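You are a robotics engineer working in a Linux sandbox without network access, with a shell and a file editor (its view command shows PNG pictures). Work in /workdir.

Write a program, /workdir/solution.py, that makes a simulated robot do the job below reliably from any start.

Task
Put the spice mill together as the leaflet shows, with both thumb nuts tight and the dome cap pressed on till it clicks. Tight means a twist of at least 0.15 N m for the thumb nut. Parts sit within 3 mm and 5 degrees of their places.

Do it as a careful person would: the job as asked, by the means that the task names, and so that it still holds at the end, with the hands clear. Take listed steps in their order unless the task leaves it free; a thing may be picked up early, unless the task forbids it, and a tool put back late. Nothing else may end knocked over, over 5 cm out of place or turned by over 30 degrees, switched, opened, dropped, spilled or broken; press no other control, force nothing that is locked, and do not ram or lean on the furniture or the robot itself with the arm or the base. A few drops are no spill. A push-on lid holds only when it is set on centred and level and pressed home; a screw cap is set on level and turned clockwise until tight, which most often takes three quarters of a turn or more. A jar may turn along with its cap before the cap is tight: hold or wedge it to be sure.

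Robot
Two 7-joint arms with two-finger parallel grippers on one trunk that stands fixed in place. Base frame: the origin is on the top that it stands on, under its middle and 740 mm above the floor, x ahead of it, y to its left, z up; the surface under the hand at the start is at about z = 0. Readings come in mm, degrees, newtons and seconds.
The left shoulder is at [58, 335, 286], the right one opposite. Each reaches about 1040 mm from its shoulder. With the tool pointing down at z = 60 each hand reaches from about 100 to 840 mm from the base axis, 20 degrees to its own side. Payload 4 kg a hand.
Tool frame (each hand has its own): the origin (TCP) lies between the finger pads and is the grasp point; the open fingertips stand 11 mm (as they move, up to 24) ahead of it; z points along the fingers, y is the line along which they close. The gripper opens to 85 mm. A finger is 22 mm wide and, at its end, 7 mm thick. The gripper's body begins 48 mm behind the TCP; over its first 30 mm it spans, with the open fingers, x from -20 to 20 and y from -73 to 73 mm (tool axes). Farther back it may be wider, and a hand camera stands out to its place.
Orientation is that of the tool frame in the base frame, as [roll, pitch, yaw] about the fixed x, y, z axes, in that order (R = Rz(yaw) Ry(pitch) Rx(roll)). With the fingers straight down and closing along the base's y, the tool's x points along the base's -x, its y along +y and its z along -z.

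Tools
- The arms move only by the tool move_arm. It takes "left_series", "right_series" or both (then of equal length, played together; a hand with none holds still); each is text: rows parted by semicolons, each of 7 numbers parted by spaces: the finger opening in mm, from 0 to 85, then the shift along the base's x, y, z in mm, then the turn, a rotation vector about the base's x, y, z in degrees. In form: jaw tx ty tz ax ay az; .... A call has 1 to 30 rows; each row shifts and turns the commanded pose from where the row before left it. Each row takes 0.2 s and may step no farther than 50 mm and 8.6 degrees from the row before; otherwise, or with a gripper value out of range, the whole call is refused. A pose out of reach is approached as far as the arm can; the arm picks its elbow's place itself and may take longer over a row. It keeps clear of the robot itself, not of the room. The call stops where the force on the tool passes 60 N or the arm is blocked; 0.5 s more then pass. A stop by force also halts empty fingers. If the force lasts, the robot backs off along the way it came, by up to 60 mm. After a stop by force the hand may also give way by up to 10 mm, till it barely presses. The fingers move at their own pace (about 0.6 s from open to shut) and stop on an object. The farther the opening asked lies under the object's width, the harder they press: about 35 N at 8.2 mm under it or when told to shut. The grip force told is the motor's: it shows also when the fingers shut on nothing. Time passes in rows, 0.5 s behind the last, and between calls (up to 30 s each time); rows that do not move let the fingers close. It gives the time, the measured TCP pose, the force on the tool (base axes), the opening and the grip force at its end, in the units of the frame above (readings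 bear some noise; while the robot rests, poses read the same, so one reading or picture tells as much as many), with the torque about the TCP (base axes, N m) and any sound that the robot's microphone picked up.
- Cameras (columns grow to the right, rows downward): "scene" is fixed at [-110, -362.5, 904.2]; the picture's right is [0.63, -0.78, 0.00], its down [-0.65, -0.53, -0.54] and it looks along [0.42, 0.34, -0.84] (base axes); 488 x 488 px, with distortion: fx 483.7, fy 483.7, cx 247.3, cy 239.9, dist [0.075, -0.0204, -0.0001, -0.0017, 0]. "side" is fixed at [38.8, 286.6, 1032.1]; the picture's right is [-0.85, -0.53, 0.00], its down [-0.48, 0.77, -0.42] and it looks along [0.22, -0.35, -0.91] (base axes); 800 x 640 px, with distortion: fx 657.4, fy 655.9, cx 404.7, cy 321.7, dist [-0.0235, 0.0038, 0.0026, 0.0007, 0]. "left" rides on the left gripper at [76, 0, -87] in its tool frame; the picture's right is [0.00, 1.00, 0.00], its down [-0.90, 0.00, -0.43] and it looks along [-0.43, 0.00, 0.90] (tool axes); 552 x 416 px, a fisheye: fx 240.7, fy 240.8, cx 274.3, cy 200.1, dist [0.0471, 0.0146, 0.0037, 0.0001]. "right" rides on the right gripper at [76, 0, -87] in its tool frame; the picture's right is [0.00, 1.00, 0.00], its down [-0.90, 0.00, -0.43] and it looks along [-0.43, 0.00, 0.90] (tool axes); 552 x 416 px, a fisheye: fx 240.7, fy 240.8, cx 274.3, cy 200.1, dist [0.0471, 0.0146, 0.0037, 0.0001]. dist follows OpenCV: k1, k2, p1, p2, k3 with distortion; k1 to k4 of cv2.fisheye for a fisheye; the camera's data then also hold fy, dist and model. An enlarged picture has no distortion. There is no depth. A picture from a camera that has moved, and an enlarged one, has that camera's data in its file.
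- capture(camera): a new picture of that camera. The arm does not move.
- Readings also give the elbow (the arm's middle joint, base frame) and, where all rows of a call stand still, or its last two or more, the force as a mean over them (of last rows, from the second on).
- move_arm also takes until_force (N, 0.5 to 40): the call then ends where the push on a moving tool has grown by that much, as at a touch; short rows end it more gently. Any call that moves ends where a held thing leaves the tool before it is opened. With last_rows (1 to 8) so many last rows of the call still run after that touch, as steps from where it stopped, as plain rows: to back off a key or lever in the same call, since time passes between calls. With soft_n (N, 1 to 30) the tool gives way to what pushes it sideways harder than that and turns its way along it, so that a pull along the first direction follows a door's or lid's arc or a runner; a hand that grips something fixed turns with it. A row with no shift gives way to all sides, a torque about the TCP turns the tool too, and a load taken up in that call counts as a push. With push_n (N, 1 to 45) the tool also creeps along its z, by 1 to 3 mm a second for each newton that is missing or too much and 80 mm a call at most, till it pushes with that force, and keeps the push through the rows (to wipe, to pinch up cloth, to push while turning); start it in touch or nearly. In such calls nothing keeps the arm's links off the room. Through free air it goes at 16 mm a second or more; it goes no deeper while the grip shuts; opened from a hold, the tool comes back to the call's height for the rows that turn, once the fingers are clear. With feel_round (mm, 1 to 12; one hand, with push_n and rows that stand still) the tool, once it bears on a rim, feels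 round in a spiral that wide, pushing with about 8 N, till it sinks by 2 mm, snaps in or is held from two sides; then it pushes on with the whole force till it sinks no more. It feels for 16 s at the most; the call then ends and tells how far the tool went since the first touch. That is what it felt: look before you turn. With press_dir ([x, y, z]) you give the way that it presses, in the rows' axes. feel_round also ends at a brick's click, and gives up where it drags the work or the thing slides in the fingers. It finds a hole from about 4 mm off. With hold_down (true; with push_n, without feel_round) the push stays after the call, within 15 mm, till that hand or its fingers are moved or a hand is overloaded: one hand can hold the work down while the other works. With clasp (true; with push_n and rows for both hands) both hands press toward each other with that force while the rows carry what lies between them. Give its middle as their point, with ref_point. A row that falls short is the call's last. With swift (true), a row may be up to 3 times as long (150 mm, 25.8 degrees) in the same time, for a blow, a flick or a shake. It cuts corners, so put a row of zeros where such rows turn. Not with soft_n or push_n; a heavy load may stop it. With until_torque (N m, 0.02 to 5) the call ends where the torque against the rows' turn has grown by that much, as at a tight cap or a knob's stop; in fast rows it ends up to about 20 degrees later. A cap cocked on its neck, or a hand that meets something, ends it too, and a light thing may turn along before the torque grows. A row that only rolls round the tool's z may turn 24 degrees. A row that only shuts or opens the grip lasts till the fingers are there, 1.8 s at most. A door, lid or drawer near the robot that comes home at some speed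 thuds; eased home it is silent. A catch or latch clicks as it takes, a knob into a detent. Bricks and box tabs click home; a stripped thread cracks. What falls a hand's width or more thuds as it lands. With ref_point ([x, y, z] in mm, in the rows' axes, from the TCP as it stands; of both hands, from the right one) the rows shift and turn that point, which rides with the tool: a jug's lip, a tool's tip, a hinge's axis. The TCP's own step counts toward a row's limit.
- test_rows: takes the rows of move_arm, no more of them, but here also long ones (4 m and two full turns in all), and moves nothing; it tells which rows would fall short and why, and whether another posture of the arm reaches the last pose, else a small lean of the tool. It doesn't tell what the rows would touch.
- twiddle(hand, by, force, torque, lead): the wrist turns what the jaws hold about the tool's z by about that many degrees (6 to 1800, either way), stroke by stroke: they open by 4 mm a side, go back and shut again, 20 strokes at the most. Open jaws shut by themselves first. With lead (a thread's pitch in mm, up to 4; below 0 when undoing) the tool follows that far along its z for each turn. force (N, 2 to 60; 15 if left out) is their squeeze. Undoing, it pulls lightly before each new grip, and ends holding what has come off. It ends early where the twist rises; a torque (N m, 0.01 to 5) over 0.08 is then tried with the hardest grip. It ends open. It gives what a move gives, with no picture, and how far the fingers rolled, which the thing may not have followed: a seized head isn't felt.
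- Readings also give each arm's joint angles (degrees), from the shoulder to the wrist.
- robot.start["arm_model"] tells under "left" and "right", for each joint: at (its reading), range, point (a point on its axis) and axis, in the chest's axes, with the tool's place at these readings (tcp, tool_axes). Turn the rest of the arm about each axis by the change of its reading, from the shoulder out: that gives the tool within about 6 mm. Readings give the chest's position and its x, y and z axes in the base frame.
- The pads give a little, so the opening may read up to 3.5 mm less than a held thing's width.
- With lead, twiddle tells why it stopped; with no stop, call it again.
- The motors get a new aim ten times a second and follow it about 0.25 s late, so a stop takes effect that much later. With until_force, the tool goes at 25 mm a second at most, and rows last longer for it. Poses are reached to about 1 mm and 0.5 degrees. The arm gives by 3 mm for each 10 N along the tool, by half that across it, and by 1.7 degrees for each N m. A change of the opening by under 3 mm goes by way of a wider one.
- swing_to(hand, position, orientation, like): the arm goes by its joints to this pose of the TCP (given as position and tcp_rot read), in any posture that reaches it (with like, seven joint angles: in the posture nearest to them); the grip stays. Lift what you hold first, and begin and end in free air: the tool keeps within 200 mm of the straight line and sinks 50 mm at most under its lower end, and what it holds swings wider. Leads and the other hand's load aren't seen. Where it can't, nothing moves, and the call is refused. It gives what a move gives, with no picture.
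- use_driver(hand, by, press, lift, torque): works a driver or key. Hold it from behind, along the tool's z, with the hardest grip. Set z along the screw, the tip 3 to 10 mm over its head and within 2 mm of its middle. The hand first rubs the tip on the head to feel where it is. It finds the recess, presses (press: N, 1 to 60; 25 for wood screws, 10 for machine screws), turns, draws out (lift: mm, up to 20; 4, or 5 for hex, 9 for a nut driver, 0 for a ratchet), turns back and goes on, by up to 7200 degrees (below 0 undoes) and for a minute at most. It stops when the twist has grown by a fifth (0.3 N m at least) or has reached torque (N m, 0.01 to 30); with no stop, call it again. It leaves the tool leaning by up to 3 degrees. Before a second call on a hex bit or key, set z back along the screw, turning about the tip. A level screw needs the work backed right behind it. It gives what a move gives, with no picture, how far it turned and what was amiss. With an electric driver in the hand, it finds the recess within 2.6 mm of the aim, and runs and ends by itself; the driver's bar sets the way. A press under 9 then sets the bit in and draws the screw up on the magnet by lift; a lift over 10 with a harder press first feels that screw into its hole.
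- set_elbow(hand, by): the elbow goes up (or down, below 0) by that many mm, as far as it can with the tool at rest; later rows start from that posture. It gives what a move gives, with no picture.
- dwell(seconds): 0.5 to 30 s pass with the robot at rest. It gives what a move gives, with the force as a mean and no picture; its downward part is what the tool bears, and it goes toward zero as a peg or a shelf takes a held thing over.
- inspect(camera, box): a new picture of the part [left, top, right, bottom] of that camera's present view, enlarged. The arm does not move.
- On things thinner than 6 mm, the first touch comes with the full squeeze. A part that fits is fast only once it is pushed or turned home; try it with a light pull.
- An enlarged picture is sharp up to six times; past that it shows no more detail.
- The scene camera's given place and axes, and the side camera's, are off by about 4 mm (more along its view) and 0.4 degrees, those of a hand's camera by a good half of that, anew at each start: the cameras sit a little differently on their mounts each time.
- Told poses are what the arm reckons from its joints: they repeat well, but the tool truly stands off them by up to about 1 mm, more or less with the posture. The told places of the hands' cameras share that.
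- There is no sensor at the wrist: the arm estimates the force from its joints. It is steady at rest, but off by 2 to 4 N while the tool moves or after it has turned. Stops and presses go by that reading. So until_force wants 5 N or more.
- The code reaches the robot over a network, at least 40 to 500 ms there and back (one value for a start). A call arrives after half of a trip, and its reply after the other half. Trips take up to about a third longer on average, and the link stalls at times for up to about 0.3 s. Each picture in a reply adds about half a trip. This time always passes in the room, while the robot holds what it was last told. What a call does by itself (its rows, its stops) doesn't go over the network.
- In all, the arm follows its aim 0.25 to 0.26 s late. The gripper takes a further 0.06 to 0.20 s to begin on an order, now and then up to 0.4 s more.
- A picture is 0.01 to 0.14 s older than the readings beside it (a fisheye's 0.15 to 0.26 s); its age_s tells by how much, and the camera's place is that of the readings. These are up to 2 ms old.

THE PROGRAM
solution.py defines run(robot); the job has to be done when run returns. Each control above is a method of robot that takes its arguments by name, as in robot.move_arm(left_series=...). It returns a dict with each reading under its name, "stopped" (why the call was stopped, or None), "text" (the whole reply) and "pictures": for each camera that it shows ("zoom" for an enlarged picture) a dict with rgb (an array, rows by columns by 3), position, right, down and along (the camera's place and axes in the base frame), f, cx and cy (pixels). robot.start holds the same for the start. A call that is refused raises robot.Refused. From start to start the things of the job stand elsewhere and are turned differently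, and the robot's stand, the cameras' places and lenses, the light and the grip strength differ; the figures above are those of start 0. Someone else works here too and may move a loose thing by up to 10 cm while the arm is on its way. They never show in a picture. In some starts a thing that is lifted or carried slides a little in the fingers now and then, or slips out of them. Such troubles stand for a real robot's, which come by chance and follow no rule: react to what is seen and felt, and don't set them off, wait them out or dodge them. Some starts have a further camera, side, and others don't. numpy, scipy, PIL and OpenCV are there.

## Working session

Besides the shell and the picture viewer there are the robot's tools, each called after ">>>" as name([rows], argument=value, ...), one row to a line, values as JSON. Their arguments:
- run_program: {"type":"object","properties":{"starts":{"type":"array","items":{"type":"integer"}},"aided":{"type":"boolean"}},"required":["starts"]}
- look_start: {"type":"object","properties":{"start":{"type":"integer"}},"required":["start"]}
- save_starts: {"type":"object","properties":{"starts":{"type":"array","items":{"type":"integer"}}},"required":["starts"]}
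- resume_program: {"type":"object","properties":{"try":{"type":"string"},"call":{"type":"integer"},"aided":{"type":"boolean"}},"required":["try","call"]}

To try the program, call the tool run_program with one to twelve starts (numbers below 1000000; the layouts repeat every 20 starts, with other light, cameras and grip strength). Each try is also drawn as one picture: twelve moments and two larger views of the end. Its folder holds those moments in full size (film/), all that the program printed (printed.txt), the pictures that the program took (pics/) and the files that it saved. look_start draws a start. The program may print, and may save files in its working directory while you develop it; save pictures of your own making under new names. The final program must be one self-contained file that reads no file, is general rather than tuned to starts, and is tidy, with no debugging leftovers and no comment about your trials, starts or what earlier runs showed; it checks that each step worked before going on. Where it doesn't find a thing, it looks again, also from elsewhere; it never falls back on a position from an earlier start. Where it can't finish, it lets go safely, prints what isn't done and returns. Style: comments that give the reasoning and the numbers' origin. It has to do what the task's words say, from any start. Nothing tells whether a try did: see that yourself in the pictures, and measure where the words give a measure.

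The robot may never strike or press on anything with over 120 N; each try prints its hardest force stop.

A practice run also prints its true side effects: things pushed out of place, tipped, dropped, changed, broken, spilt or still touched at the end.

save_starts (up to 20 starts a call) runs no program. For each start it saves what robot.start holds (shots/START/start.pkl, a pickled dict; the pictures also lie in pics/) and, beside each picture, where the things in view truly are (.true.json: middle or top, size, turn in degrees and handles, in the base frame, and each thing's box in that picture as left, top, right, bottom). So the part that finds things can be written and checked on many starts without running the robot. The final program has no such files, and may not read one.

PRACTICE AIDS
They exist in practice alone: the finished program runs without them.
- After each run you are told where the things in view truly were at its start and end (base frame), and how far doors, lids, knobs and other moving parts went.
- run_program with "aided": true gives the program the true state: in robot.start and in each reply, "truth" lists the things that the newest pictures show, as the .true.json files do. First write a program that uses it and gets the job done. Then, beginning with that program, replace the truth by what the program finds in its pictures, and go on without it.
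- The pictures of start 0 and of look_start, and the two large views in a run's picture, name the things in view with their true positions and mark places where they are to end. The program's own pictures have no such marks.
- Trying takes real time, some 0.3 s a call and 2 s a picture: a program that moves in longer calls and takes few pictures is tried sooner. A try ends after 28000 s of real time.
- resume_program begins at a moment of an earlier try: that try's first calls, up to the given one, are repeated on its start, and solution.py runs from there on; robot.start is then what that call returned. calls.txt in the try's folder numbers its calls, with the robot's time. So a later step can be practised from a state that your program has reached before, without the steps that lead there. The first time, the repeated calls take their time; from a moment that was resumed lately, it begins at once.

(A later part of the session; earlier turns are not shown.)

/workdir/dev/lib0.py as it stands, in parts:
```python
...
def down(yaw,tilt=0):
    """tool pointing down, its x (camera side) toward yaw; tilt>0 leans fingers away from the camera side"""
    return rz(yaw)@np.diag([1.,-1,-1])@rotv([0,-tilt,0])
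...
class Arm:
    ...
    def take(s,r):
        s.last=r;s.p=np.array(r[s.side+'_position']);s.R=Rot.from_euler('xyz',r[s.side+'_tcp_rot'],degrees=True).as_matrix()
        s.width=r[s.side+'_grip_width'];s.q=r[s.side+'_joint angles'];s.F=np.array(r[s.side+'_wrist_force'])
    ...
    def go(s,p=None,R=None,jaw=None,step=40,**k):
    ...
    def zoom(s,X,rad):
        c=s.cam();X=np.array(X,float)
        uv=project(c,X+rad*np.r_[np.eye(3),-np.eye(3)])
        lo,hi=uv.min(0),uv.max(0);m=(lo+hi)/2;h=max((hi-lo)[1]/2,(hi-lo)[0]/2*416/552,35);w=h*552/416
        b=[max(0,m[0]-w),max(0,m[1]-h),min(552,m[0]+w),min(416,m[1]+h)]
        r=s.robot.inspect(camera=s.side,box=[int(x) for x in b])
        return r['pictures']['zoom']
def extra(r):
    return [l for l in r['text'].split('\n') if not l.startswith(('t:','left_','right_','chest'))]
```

View /tmp/m.png

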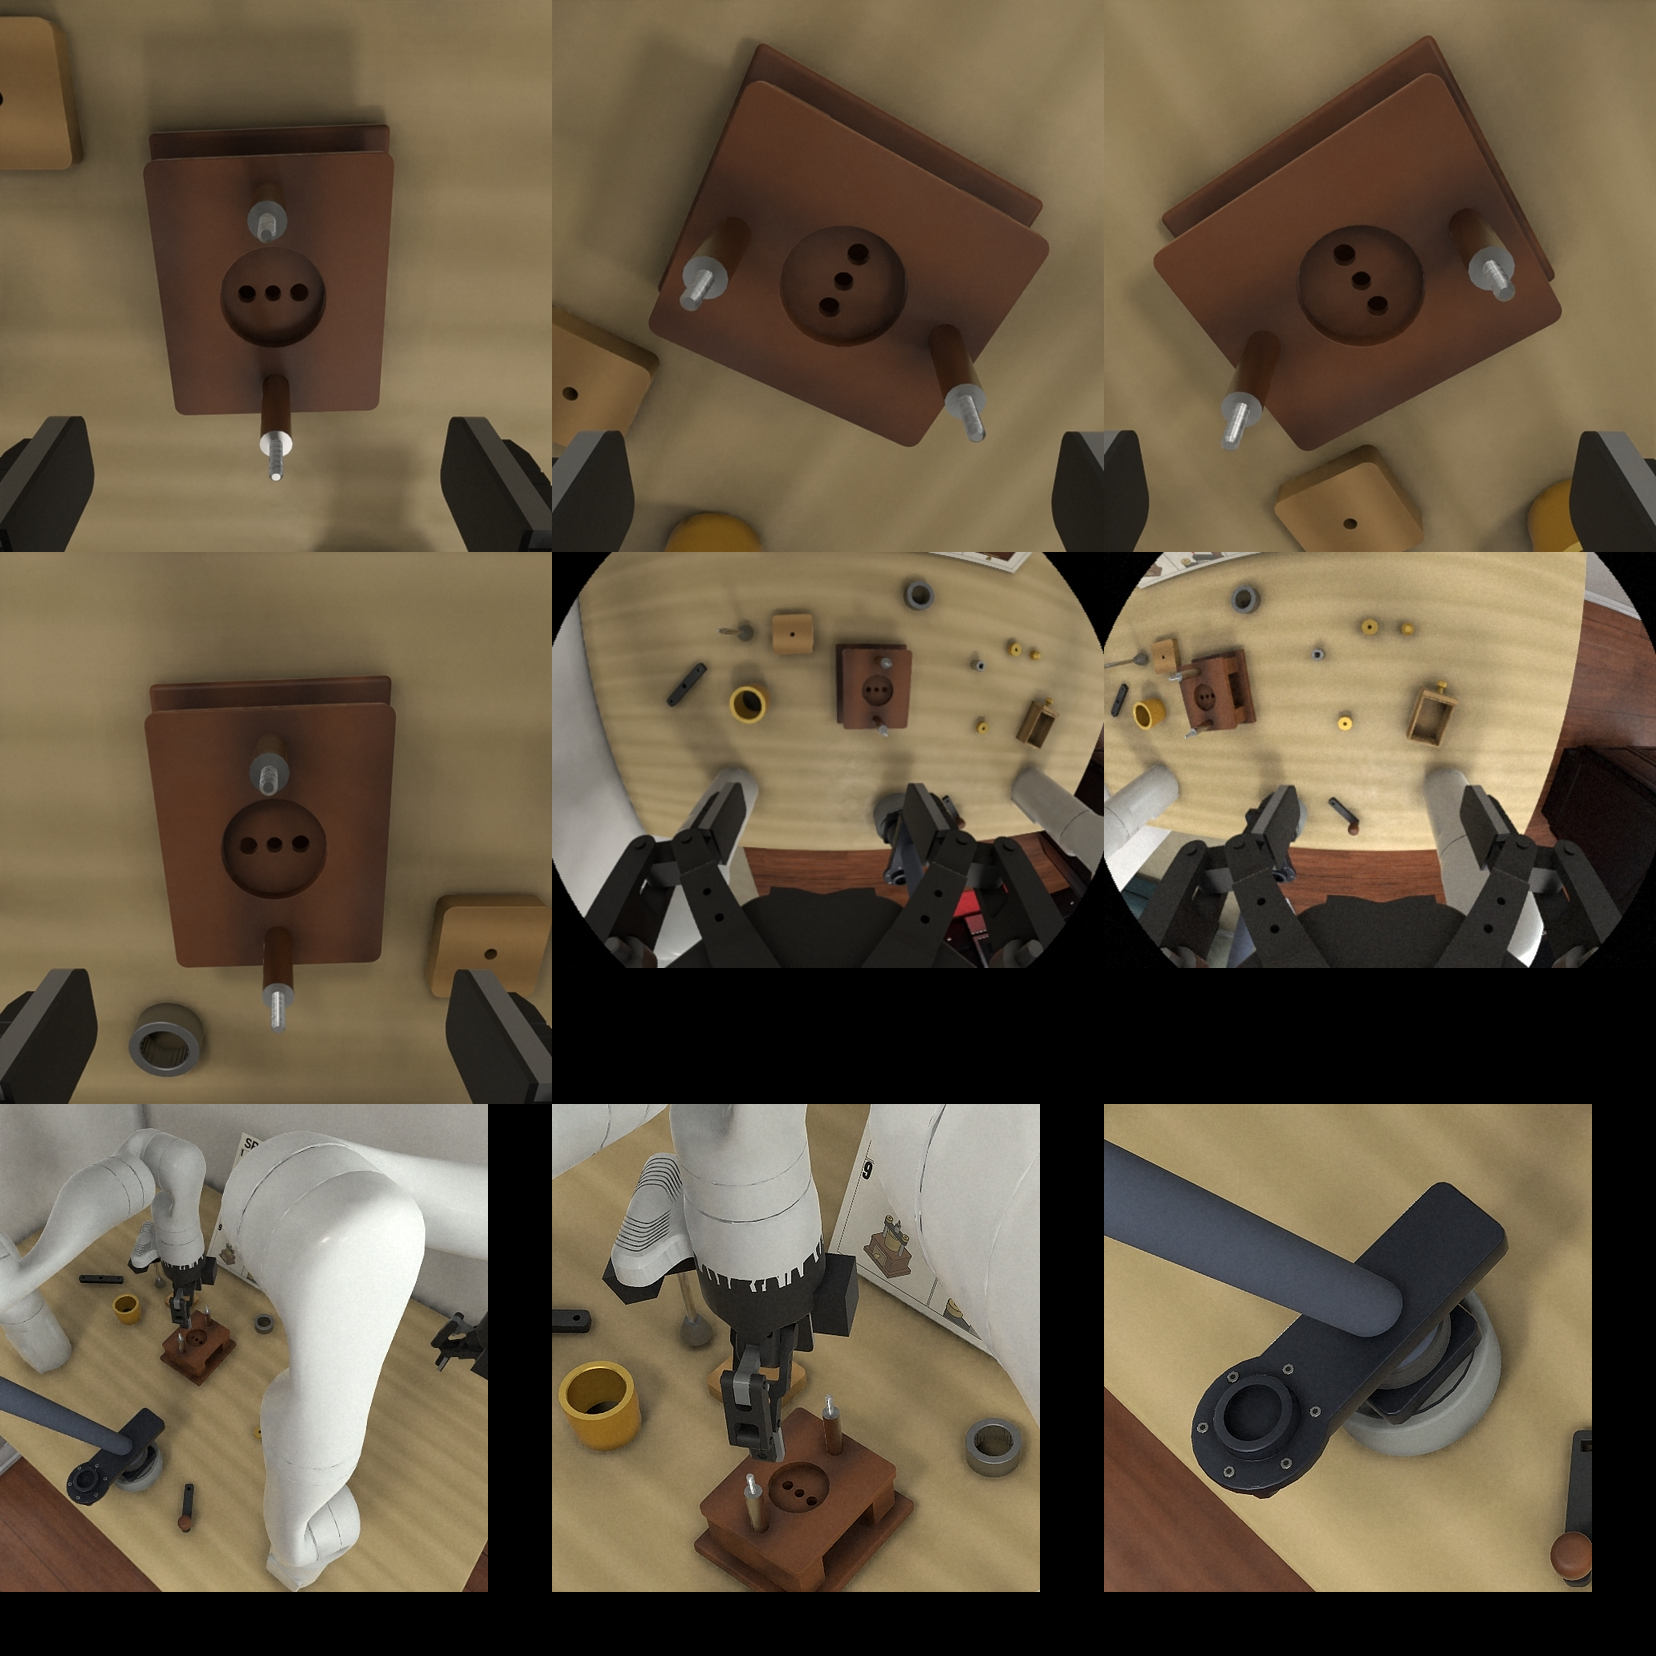

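```bash
cd /workdir; cat runs/003_start0/pics/023_zoom.json; echo; cat runs/003_start0/pics/011_left.json; echo; python3 - <<'E'
import pickle,numpy as np
from scipy.spatial.transform import Rotation as Rot
np.set_printoptions(precision=2,suppress=True,linewidth=200)
for s in range(0,20,3):
    d=pickle.load(open(f'shots/{s}/start.pkl','rb'))
    for side in('left','right'):
        p=np.array(d[side+'_position']);R=Rot.from_euler('xyz',d[side+'_tcp_rot'],degrees=True).as_matrix()
        c=d['pictures'][side];m=d['arm_model'][side]
        R2=np.array(m['tool_axes']).T
        p2=np.array(m['tcp'])+[0,0,285.8]
        print(s,side,R.T@(c['position']-p),np.degrees(R.T@c['along']),'|',R2.T@(c['position']-p2),p-p2,c['cx'],c['cy'],c['f'],c['dist'])
E
cat > dev/e2.py <<'E'
def run(robot):
    L=Arm(robot,'left');R=Arm(robot,'right')
    D=[]
    def shot(A,name,X,rad):
        z=A.zoom(X,rad);D.append(dict(name=name,side=A.side,pic=z,p=A.p,R=A.R,q=A.q,w=A.width))
    def around(A,name,X,rad,yaws,z,tilt=0,back=40):
        for yaw in yaws:
            Rm=down(yaw,tilt)
            A.go(np.array(X)-Rm@[back,0,z],Rm);shot(A,name,X,rad)
    L.go([350,200,300],down(-90));R.go([350,-250,300],down(90))
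    for A in (L,R):
        for j in (85,40,20,0):
            A.go(jaw=j);robot.dwell(seconds=0.5);shot(A,'fingers',[0,0,0]+A.p,25+j/2)
        A.go(jaw=85)
    around(R,'nut',[348,-186,7],18,(120,30,-60),70)
    around(R,'cap',[345,-242,8],16,(-60,30,120),70)
    around(R,'collar',[309,-108,11],18,(150,60,-30),90)
    R.go([300,-250,150],down(0))
    around(R,'drawer',[218,-286,18],65,(0,70,140),110,back=30)
    R.go([400,-300,150],down(0))
    # low views: camera on the lower side
    around(R,'cap',[345,-242,8],16,(-60,),90,tilt=35,back=0)
    around(R,'nut',[348,-186,7],18,(-40,),90,tilt=35,back=0)
    around(R,'drawer',[218,-286,18],65,(-20,),140,tilt=35,back=0)
    R.go(R.p+[0,0,100])
    around(R,'box',[262,78,50],85,(-80,),170,tilt=45,back=0)
    shot(R,'box',[262,30,25],45);shot(R,'box',[305,78,105],25)
    R.go([350,-350,300],down(0))
    around(L,'ring',[407,9,10],30,(-180,-90,0),130)
    L.go([300,200,250],down(0))
    around(L,'hopper',[237,269,22],42,(-90,0,90),130)
    L.go([300,250,220],down(0))
    around(L,'bridge',[269,397,5],58,(90,0,-90),140)
    L.go([300,300,220],down(0))
    for yaw in (-90,0,90):
        around(L,'spindle',[347,276,54],60,(yaw,),110,tilt=0,back=-20)
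        shot(L,'spindle',[347,276,98],14)
    around(L,'spindle',[347,276,54],60,(80,),110,tilt=40,back=0)
    shot(L,'spindle',[347,276,95],18);shot(L,'spindle',[347,276,20],24);shot(L,'hopper',[237,269,22],42);shot(L,'holder',[340,200,8],45)
    around(L,'spindle',[347,276,54],60,(50,),110,tilt=40,back=0)
    shot(L,'spindle',[347,276,95],18);shot(L,'spindle',[347,276,20],24)
    pickle.dump(D,open('D.pkl','wb'))
    print('\n'*30+'.'*2500)
E
cat dev/lib0.py dev/e2.py > solution.py
```

```text
{"position": [337.3, 78.4, 260.9], "right": [-0.0027, -1.0, -0.0019], "down": [-0.9031, 0.0016, 0.4294], "along": [-0.4294, 0.0029, -0.9032], "f": 508.4, "cx": 271.1, "cy": 348.7, "age_s": 0.169}
{"position": [325.0, 149.6, 386.5], "right": [-0.0005, -1.0, -0.0012], "down": [-0.9036, -0.0001, 0.4284], "along": [-0.4284, 0.0013, -0.9036], "f": 240.7, "cx": 274.3, "cy": 200.1, "fy": 240.8, "dist": [0.0471, 0.0146, 0.0037, 0.0001], "model": "fisheye", "age_s": 0.179}
0 left [ 75.8   0.2 -85.9] [-24.65  -0.14  51.73] | [ 75.81   0.52 -85.79] [ 0.   0.4 -0.1] 274.3 200.1 240.7 [0.05 0.01 0.   0.  ]
0 right [ 75.75  -0.08 -87.03] [-24.62  -0.16  51.74] | [ 75.62   0.15 -86.97] [0.2 0.3 0. ] 274.3 200.1 240.7 [0.05 0.01 0.   0.  ]
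3 left [ 76.   -0.3 -86.1] [-24.75   0.02  51.67] | [ 75.85  -0.08 -86.05] [ 0.1  0.3 -0.1] 274.3 200.1 240.7 [0.05 0.01 0.   0.  ]
3 right [ 75.85   0.28 -87.03] [-24.75  -0.01  51.68] | [ 75.61   0.22 -87.07] [0.2 0.  0. ] 274.3 200.1 240.7 [0.05 0.01 0.   0.  ]
6 left [ 75.6  -0.3 -86.2] [-24.83   0.03  51.63] | [ 75.75  -0.28 -86.15] [-0.2  0.1 -0.1] 274.3 200.1 240.7 [0.05 0.01 0.   0.  ]
6 right [ 75.7  -0.3 -87.1] [-24.82   0.1   51.63] | [ 75.55  -0.06 -87.05] [ 0.1  0.2 -0.1] 274.3 200.1 240.7 [0.05 0.01 0.   0.  ]
9 left [ 75.3    0.03 -85.9 ] [-24.63   0.03  51.73] | [ 75.45  -0.05 -85.85] [-0.1  0.   0. ] 274.3 200.1 240.7 [0.05 0.01 0.   0.  ]
9 right [ 75.6   -0.34 -86.76] [-24.63   0.06  51.73] | [ 75.61   0.12 -86.96] [0.  0.4 0.2] 274.3 200.1 240.7 [0.05 0.01 0.   0.  ]
12 left [ 75.4   -0.02 -86.  ] [-24.59  -0.02  51.75] | [ 75.44  -0.08 -85.97] [ 0.  -0.1  0. ] 274.3 200.1 240.7 [0.05 0.01 0.   0.  ]
12 right [ 75.7   0.  -87.2] [-24.64  -0.05  51.73] | [ 75.73   0.03 -87.16] [-0.1  0.  -0.1] 274.3 200.1 240.7 [0.05 0.01 0.   0.  ]
15 left [ 75.2   -0.07 -85.6 ] [-24.74  -0.12  51.68] | [ 75.37   0.21 -85.72] [-0.2  0.4  0.1] 274.3 200.1 240.7 [0.05 0.01 0.   0.  ]
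15 right [ 75.6   0.  -87.1] [-24.75  -0.07  51.67] | [ 75.37   0.17 -87.03] [ 0.2  0.2 -0.1] 274.3 200.1 240.7 [0.05 0.01 0.   0.  ]
18 left [ 76.    0.7 -86.1] [-24.67  -0.11  51.72] | [ 76.04   0.75 -86.15] [-0.1  0.1  0. ] 274.3 200.1 240.7 [0.05 0.01 0.   0.  ]
18 right [ 75.8    0.13 -87.  ] [-24.65  -0.07  51.72] | [ 75.77   0.32 -87.03] [0.  0.2 0. ] 274.3 200.1 240.7 [0.05 0.01 0.   0.  ]
```

>>> run_program(starts=[0], aided=true)

```text
start 0: the program ran to its end; ended at 128 s after 106 calls; force stops 0; side effects: none; picture: runs/004_start0/film.png
truly, at the start (base frame, mm): wooden mill box middle [262.0, 78.0, 62.0], turned 2.0 degrees; little mill drawer middle [218.0, -286.0, 18.0], turned 75.0 degrees; grinding ring middle [407.0, 9.0, 10.0], turned -85.0 degrees; grinding spindle middle [347.0, 276.0, 54.0], turned 31.0 degrees; brass hopper middle [237.0, 269.0, 22.0], turned 103.0 degrees; bearing bridge middle [269.0, 397.0, 5.0], turned 127.0 degrees; steel collar middle [309.0, -108.0, 11.0], turned 176.0 degrees; mill crank middle [3.0, -130.0, 19.0], turned -142.0 degrees; thumb nut middle [196.0, -145.0, 7.0], turned -150.0 degrees; thumb nut middle [348.0, -186.0, 7.0], turned -176.0 degrees; dome cap middle [345.0, -242.0, 9.0], turned -140.0 degrees; leaflet middle [579.0, 40.0, 133.0], turned -90.0 degrees; spindle holder middle [340.0, 200.0, 8.0], turned -90.0 degrees
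truly, at the end (base frame, mm): wooden mill box middle [262.0, 78.0, 62.0], turned 2.0 degrees; little mill drawer middle [218.0, -286.0, 18.0], turned 75.0 degrees; grinding ring middle [407.0, 9.0, 10.0], turned -85.0 degrees; grinding spindle middle [347.0, 276.0, 54.0], turned 31.0 degrees; brass hopper middle [237.0, 269.0, 22.0], turned 103.0 degrees; bearing bridge middle [269.0, 397.0, 5.0], turned 127.0 degrees; steel collar middle [309.0, -108.0, 11.0], turned 176.0 degrees; mill crank middle [3.0, -130.0, 19.0], turned -142.0 degrees; thumb nut middle [196.0, -145.0, 7.0], turned -150.0 degrees; thumb nut middle [348.0, -186.0, 7.0], turned -176.0 degrees; dome cap middle [345.0, -242.0, 9.0], turned -140.0 degrees; spindle holder middle [340.0, 200.0, 8.0], turned -90.0 degrees; leaflet middle [579.0, 40.0, 133.0], turned -90.0 degrees
................................................................................................................................................................................................................................................................................................................................................................................................................................................................................................................................................................................................................................................................................................................................................................................................................................................................................................................................................................................................................................................................................................................................................................................................................................................................................................................................................................................................................................................................................................................................................................................................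...................................................................................................................................................................................................................................................................................................................................................................................................................................................................................................................................................................................................................................................................................................................................................................................................................................................................................................................................................................................................
```

```bash
cd /workdir; python3 - <<'E'
import pickle,numpy as np,cv2
from scipy.spatial.transform import Rotation as Rot
np.set_printoptions(precision=2,suppress=True,linewidth=200)
D=pickle.load(open('runs/004_start0/D.pkl','rb'))
for side in('left','right'):
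    a=np.array([np.r_[d['R'].T@(d['pic']['position']-d['p']),Rot.from_matrix(d['R'].T@np.array([-d['pic']['down'],d['pic']['right'],d['pic']['along']]).T).as_rotvec(degrees=True)] for d in D if d['side']==side])
    print(side,a.mean(0),a.std(0))
print([(i,d['name']) for i,d in enumerate(D)])
def m(idx,out,cols,s):
    ims=[]
    for i in idx:
        im=cv2.resize(D[i]['pic']['rgb'],(s,s),interpolation=cv2.INTER_AREA).copy();cv2.putText(im,str(i),(5,20),0,.7,(255,0,0),2);ims.append(im)
    while len(ims)%cols: ims.append(ims[0]*0)
    cv2.imwrite(out,np.vstack([np.hstack(ims[k:k+cols]) for k in range(0,len(ims),cols)])[:,:,::-1])
m([1,2,3,8,11,14,17,19,20,21,22,23,24,25,26,29,32,35,36,41,42,43,44,47],'/tmp/m.png',6,330)
E
```

```text
left [ 75.88  -0.2  -86.16  -0.03 -25.47   0.03] [0.61 0.34 0.3  0.07 0.11 0.07]
right [ 75.73  -0.02 -87.17   0.   -25.52   0.05] [0.21 0.22 0.17 0.07 0.11 0.06]
[(0, 'fingers'), (1, 'fingers'), (2, 'fingers'), (3, 'fingers'), (4, 'fingers'), (5, 'fingers'), (6, 'fingers'), (7, 'fingers'), (8, 'nut'), (9, 'nut'), (10, 'nut'), (11, 'cap'), (12, 'cap'), (13, 'cap'), (14, 'collar'), (15, 'collar'), (16, 'collar'), (17, 'drawer'), (18, 'drawer'), (19, 'drawer'), (20, 'cap'), (21, 'nut'), (22, 'drawer'), (23, 'box'), (24, 'box'), (25, 'box'), (26, 'ring'), (27, 'ring'), (28, 'ring'), (29, 'hopper'), (30, 'hopper'), (31, 'hopper'), (32, 'bridge'), (33, 'bridge'), (34, 'bridge'), (35, 'spindle'), (36, 'spindle'), (37, 'spindle'), (38, 'spindle'), (39, 'spindle'), (40, 'spindle'), (41, 'spindle'), (42, 'spindle'), (43, 'spindle'), (44, 'hopper'), (45, 'holder'), (46, 'spindle'), (47, 'spindle'), (48, 'spindle')]
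```

View /tmp/m.png

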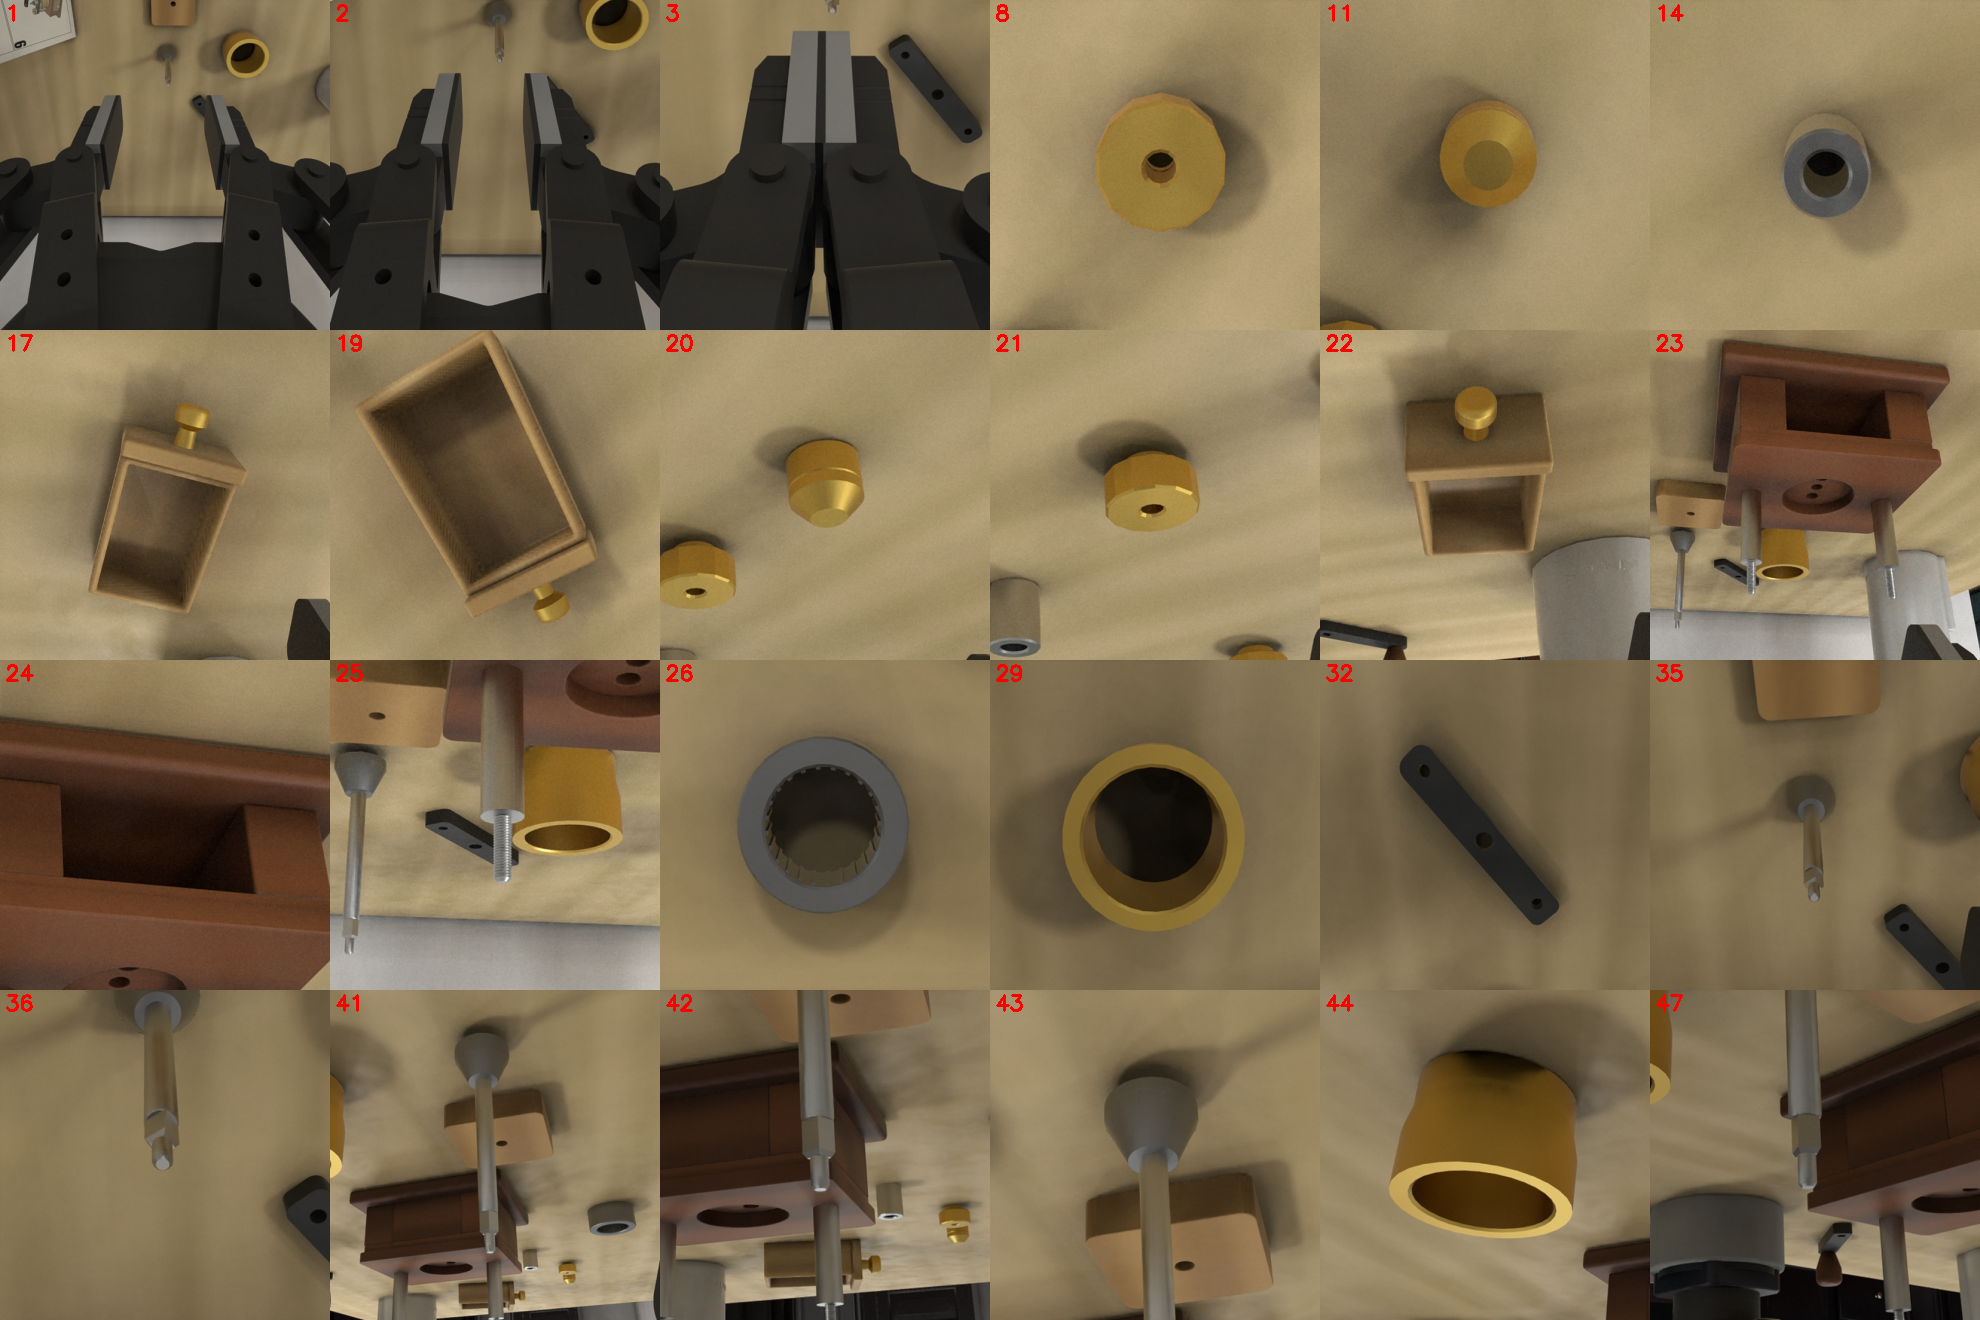

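```bash
cd /workdir; sed -i 's/^        print(s.side,.go./        log(s.side,"go"/' dev/lib0.py; cat >> dev/lib0.py <<'E'
def log(*a):
    with open('log.txt','a') as f: print(*a,file=f)
def tip(w): return 24.3-57*(1-np.sqrt(1-((w/2-5.7)/57)**2))
def swing(A,p,R,like=None):
    k=dict(like=like) if like else {}
    r=A.robot.swing_to(hand=A.side,position=[float(x) for x in p],orientation=[float(x) for x in Rot.from_matrix(R).as_euler('xyz',degrees=True)],**k)
    A.take(r);A.cp,A.cR=np.array(p,float),R;log('swing',A.p-p,A.q,r['stopped'],extra(r),r['t'])
E
cat > dev/e3.py <<'E'
def run(robot):
    L=Arm(robot,'left');R=Arm(robot,'right')
    D=[]
    def shot(A,name,X,rad,H=None):
        z=A.zoom(X,rad);H=H or A;D.append(dict(name=name,side=A.side,pic=z,p=A.p,R=A.R,q=A.q,w=H.width,hp=H.p,hR=H.R,X=X))
    def show(H,O,name,xy,yaw,w,zt,h,rad,pos,y2):
        log('---',name)
        z=zt+tip(w)
        H.go([*xy,200],down(yaw),jaw=min(85,w+20));H.go([*xy,z+20]);H.go([*xy,z]);shot(H,name+'-pre',np.array([*xy,h/2]),rad)
        H.go(jaw=0);shot(H,name+'-in',np.array([*xy,h/2]),rad)
        H.go([*xy,200]);H.go([pos[0],pos[1],pos[2]+z-h/2],down(y2))
        shot(O,name+'-side',np.array(pos),rad,H)
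        if name=='spindle':
            H.go(H.cp+[0,0,38]);shot(O,name+'-side',np.array(pos),22,H)
            H.go(H.cp-[0,0,80]);shot(O,name+'-side',np.array(pos),22,H);H.go(H.cp+[0,0,80])
        if name in('drawer',):
            H.go(R=down(y2+90));shot(O,name+'-side',np.array(pos),rad,H);H.go(R=down(y2))
        H.go(H.cp+[0,0,60],down(y2,30));X=H.cp+H.cR@[0,0,z-min(h/2,15)];shot(O,name+'-below',X,min(rad,40),H)
        H.go(R=down(y2))
        H.go([*xy,200],down(yaw));H.go([*xy,z+10]);H.go([*xy,z+.3]);H.go(jaw=min(85,w+20));H.go([*xy,200])
    L.go([350,200,300],down(-90));R.go([350,-250,300],down(90))
    Ro=down(-90,90)
    swing(R,[330,-60,250],Ro)
    pos=[330,20,326]
    show(L,R,'spindle',[347,276],-90,9,62,108,60,pos,-90)
    show(L,R,'hopper',[237,269],-90,58,25,45,36,pos,-90)
    show(L,R,'bridge',[269,397],-53,18,2,9,56,pos,0)
    R.go([330,-200,350])
    L.go([407,9,200],down(-90),jaw=60);L.go([407,9,34]);L.go(jaw=0);L.go([407,9,200]);L.go([330,20,350]);R.go([330,-60,250]);shot(R,'ring-side',np.array(pos),30,L)
    L.go(L.cp+[0,0,60],down(-90,40));shot(R,'ring-below',L.cp+L.cR@[0,0,24],30,L)
    R.go([330,-200,350]);L.go([407,9,200],down(-90));L.go([407,9,34.3]);L.go(jaw=60);L.go([407,9,200])
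    L.go([330,120,326]);R.go([330,-60,250])
    for j in (85,60,30,0):
        L.go(jaw=j);shot(R,'hand',L.p+[0,0,60],110,L)
    L.go(R=down(0));shot(R,'hand',L.p+[0,0,90],130,L)
    L.go([330,200,350])
    swing(R,[350,-250,300],down(90),[-51.7, -8.6, -69.1, 110.1, -8.0, 73.0, 74.8])
    swing(L,[330,80,250],down(90,90))
    pos=[330,0,326]
    show(R,L,'nut',[196,-145],90,24,8,14,16,pos,90)
    show(R,L,'cap',[345,-242],90,18,4,17,16,pos,90)
    show(R,L,'collar',[309,-108],90,18,10,22,16,pos,90)
    show(R,L,'drawer',[218,-286],-15,50,15,36,60,pos,0)
    pickle.dump(D,open('D.pkl','wb'))
    R.go([400,-400,300])
    shot(L,'box',np.array([262,78,60]),70)
    swing(L,[300,100,300],down(0),[-38.2, -13.5, -65.2, 111.3, -12.5, 74.8, -23.2])
    for p in ([3,-130,30],[27,-86,30],[50,-95,30],[91,-40,30],[62,-238,30],[97,-235,30],[114,-191,30],[75,115,30],[196,-297,30]):
        for yaw in (0,45,90,-45,-90,-135):
            d=np.array(p)-L.cp
            r=robot.test_rows(left_series=f'40 {200-L.cp[0]} {d[1]} -100 0 0 {yaw}; 40 {p[0]-200} 0 0 0 0 0; 40 0 0 {d[2]+100} 0 0 0');log(p,yaw,r['text'])
E
cat dev/lib0.py dev/e3.py > solution.py
```

```text
(no output)
```

>>> run_program(starts=[0], aided=true)

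```text
start 0: the program crashed; ended at 225 s after 162 calls; force stops 0; side effects: none; picture: runs/005_start0/film.png
truly, at the start (base frame, mm): wooden mill box middle [262.0, 78.0, 62.0], turned 2.0 degrees; little mill drawer middle [218.0, -286.0, 18.0], turned 75.0 degrees; grinding ring middle [407.0, 9.0, 10.0], turned -85.0 degrees; grinding spindle middle [347.0, 276.0, 54.0], turned 31.0 degrees; brass hopper middle [237.0, 269.0, 22.0], turned 103.0 degrees; bearing bridge middle [269.0, 397.0, 5.0], turned 127.0 degrees; steel collar middle [309.0, -108.0, 11.0], turned 176.0 degrees; mill crank middle [3.0, -130.0, 19.0], turned -142.0 degrees; thumb nut middle [196.0, -145.0, 7.0], turned -150.0 degrees; thumb nut middle [348.0, -186.0, 7.0], turned -176.0 degrees; dome cap middle [345.0, -242.0, 9.0], turned -140.0 degrees; leaflet middle [579.0, 40.0, 133.0], turned -90.0 degrees; spindle holder middle [340.0, 200.0, 8.0], turned -90.0 degrees
truly, at the end (base frame, mm): wooden mill box middle [262.0, 78.0, 62.0], turned 2.0 degrees; little mill drawer middle [218.0, -286.0, 18.0], turned 75.0 degrees; grinding ring middle [411.0, 3.0, 10.0], turned -76.0 degrees; grinding spindle middle [347.0, 324.0, 8.0], turned -6.0 degrees; brass hopper middle [237.0, 269.0, 22.0], turned 103.0 degrees; bearing bridge middle [269.0, 397.0, 5.0], turned 127.0 degrees; steel collar middle [309.0, -108.0, 11.0], turned 176.0 degrees; mill crank middle [3.0, -130.0, 19.0], turned -142.0 degrees; thumb nut middle [196.0, -139.0, 7.0], turned -147.0 degrees; thumb nut middle [348.0, -186.0, 7.0], turned -176.0 degrees; dome cap middle [345.0, -242.0, 9.0], turned -140.0 degrees; spindle holder middle [340.0, 200.0, 8.0], turned -90.0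 degrees; leaflet middle [579.0, 40.0, 133.0], turned -90.0 degrees
Traceback (most recent call last):
  File "solution.py", line 112, in run
    shot(L,'box',np.array([262,78,60]),70)
    ~~~~^^^^^^^^^^^^^^^^^^^^^^^^^^^^^^^^^^
  File "solution.py", line 71, in shot
    z=A.zoom(X,rad);H=H or A;D.append(dict(name=name,side=A.side,pic=z,p=A.p,R=A.R,q=A.q,w=H.width,hp=H.p,hR=H.R,X=X))
  File "solution.py", line 56, in zoom
    r=s.robot.inspect(camera=s.side,box=[int(x) for x in b])
Refused: the box must be [left, top, right, bottom]
```

```bash
cd /workdir; cat > dev/show.py <<'E'
import pickle,numpy as np,cv2
np.set_printoptions(precision=2,suppress=True,linewidth=200)
def grid(ims,out='/tmp/m.png',cols=4,s=400,labels=None):
    o=[]
    for i,im in enumerate(ims):
        k=s/max(im.shape[:2]);a=cv2.resize(im,None,fx=k,fy=k,interpolation=cv2.INTER_AREA if k<1 else cv2.INTER_CUBIC)
        if a.ndim==2:a=np.dstack([a]*3)
        a=np.ascontiguousarray(a[:s,:s])
        if labels is not None: cv2.putText(a,str(labels[i]),(5,16),0,.5,(255,0,0),1)
        o.append(a)
    h=max(a.shape[0] for a in o);w=max(a.shape[1] for a in o)
    o=[np.pad(a,((0,h-a.shape[0]),(0,w-a.shape[1]),(0,0))) for a in o]
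    while len(o)%cols:o.append(o[0]*0)
    cv2.imwrite(out,np.vstack([np.hstack(o[k:k+cols]) for k in range(0,len(o),cols)])[:,:,::-1])
E
cd dev; python3 - <<'E'
from show import *
D=pickle.load(open('../runs/005_start0/D.pkl','rb'))
print([(i,d['name'],d['w']) for i,d in enumerate(D)])
idx=[i for i,d in enumerate(D) if not d['name'].endswith('pre')]
grid([D[i]['pic']['rgb'] for i in idx],cols=7,s=280,labels=[f"{i} {D[i]['name']}" for i in idx])
E
grep -A12 -- '--- nut' ../runs/005_start0/log.txt | cut -c1-200
```

```text
[(0, 'spindle-pre', 29.5), (1, 'spindle-in', 8.0), (2, 'spindle-side', 8.0), (3, 'spindle-side', 8.0), (4, 'spindle-side', 8.0), (5, 'spindle-below', 8.0), (6, 'hopper-pre', 78.0), (7, 'hopper-in', 0.0), (8, 'hopper-side', 0.0), (9, 'hopper-below', 0.0), (10, 'bridge-pre', 38.5), (11, 'bridge-in', 0.0), (12, 'bridge-side', 0.0), (13, 'bridge-below', 0.0), (14, 'ring-side', 43.5), (15, 'ring-below', 43.5), (16, 'hand', 85.2), (17, 'hand', 60.0), (18, 'hand', 30.0), (19, 'hand', 0.0), (20, 'hand', 0.0), (21, 'nut-pre', 44.0), (22, 'nut-in', 22.5), (23, 'nut-side', 22.5), (24, 'nut-below', 22.5), (25, 'cap-pre', 38.5), (26, 'cap-in', 0.0), (27, 'cap-side', 0.0), (28, 'cap-below', 0.0), (29, 'collar-pre', 38.0), (30, 'collar-in', 0.0), (31, 'collar-side', 0.0), (32, 'collar-below', 0.0), (33, 'drawer-pre', 70.0), (34, 'drawer-in', 0.0), (35, 'drawer-side', 0.0), (36, 'drawer-side', 0.0), (37, 'drawer-below', 0.0)]
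--- nut
right go [ 196. -145.  200.] err [-0.6 -0.4  0.1] [-0.3 -0.2 -0.3] F [ 0.6 -3.3 -2.2] w 44.0 q [-36.1, -8.5, -79.3, 129.4, -10.1, 52.7, 52.8] None ["right joints allow a turn about the tool's z of: [1
right go [ 196. -145.   52.] err [-0.1 -0.6 -0.9] [-0.2  0.  -0.3] F [-0.2 -0.1 -3.1] w 44.0 q [-97.7, -29.8, -134.6, 144.4, -57.6, 24.6, 103.8] None ["right joints allow a turn about the tool's z of:
right go [ 196. -145.   32.] err [ 0.   0.5 -0.5] [-0.3  0.1  0.2] F [ 0.  -1.5 -2.9] w 44.0 q [-85.5, -45.6, -113.3, 144.7, -74.7, 42.7, 124.0] None ["right joints allow a turn about the tool's z of:
right go [ 196. -145.   32.] err [-0.1  0.3 -0.3] [-0.2  0.1  0.2] F [-0.6 -1.3 -3.4] w 22.5 q [-85.7, -45.5, -113.3, 144.8, -74.8, 42.6, 124.1] None ["right joints allow a turn about the tool's z of:
right go [ 196. -145.  200.] err [-0.6  0.  -0.3] [ 0.1 -0.1  0.2] F [-0.9 -0.7 -3.5] w 22.5 q [-52.5, -34.4, -69.3, 129.6, -34.8, 68.1, 91.8] None ["right joints allow a turn about the tool's z of: [
right go [330.   0. 351.] err [-0.2 -0.2 -0.1] [ 0.  -0.   0.2] F [ 0.2 -2.2 -5.3] w 22.5 q [-85.3, -36.8, -91.5, 78.5, -37.3, 98.3, 77.4] None ["right joints allow a turn about the tool's z of: [270.
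right go [330.   0. 411.] err [ -0.6  -0.6 -10.7] [ 5.6 -0.1 -0.2] F [ 0.6 -2.6 -3.1] w 22.5 q [-99.5, -38.9, -121.1, 50.8, -11.9, 117.5, 60.3] None ['right hand out of reach, approached as far as the
right go [330.   0. 411.] err [ -0.6   0.1 -10.6] [ 5.7  0.1 -0.2] F [-0.4 -0.8 -2.7] w 22.5 q [-93.7, -20.0, -117.7, 74.4, -22.9, 93.1, 62.1] None ["right joints allow a turn about the tool's z of: [
right go [ 196. -145.  200.] err [ -1.2   0.  -11.3] [ 5.6  0.1 -0.2] F [-0.7 -2.  -3.9] w 22.5 q [-71.0, 5.2, -119.2, 134.4, 1.0, 44.0, 41.0] None ["right joints allow a turn about the tool's z of: [
right go [ 196. -145.   42.] err [-1.   0.  54.1] [ 5.7 -0.1 -0.1] F [ 0.3  0.6 -3.6] w 22.5 q [-89.4, -19.7, -120.9, 145.1, -47.7, 29.7, 99.3] None ['right hand out of reach, approached as far as the
right go [ 196.  -145.    32.3] err [ 0.5  1.7 54.8] [ 5.3  0.2 -0.1] F [-0.3 -0.2 -4.4] w 22.5 q [-76.7, -47.8, -86.3, 144.8, -64.8, 61.8, 126.6] None ["right joints allow a turn about the tool's z o
right go [ 196.  -145.    32.3] err [ 0.4  1.7 54.8] [ 5.3  0.2 -0.1] F [-0.5  0.2 -4.1] w 44.5 q [-76.7, -47.7, -86.3, 144.8, -64.8, 61.7, 126.5] None ["right joints allow a turn about the tool's z o
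```

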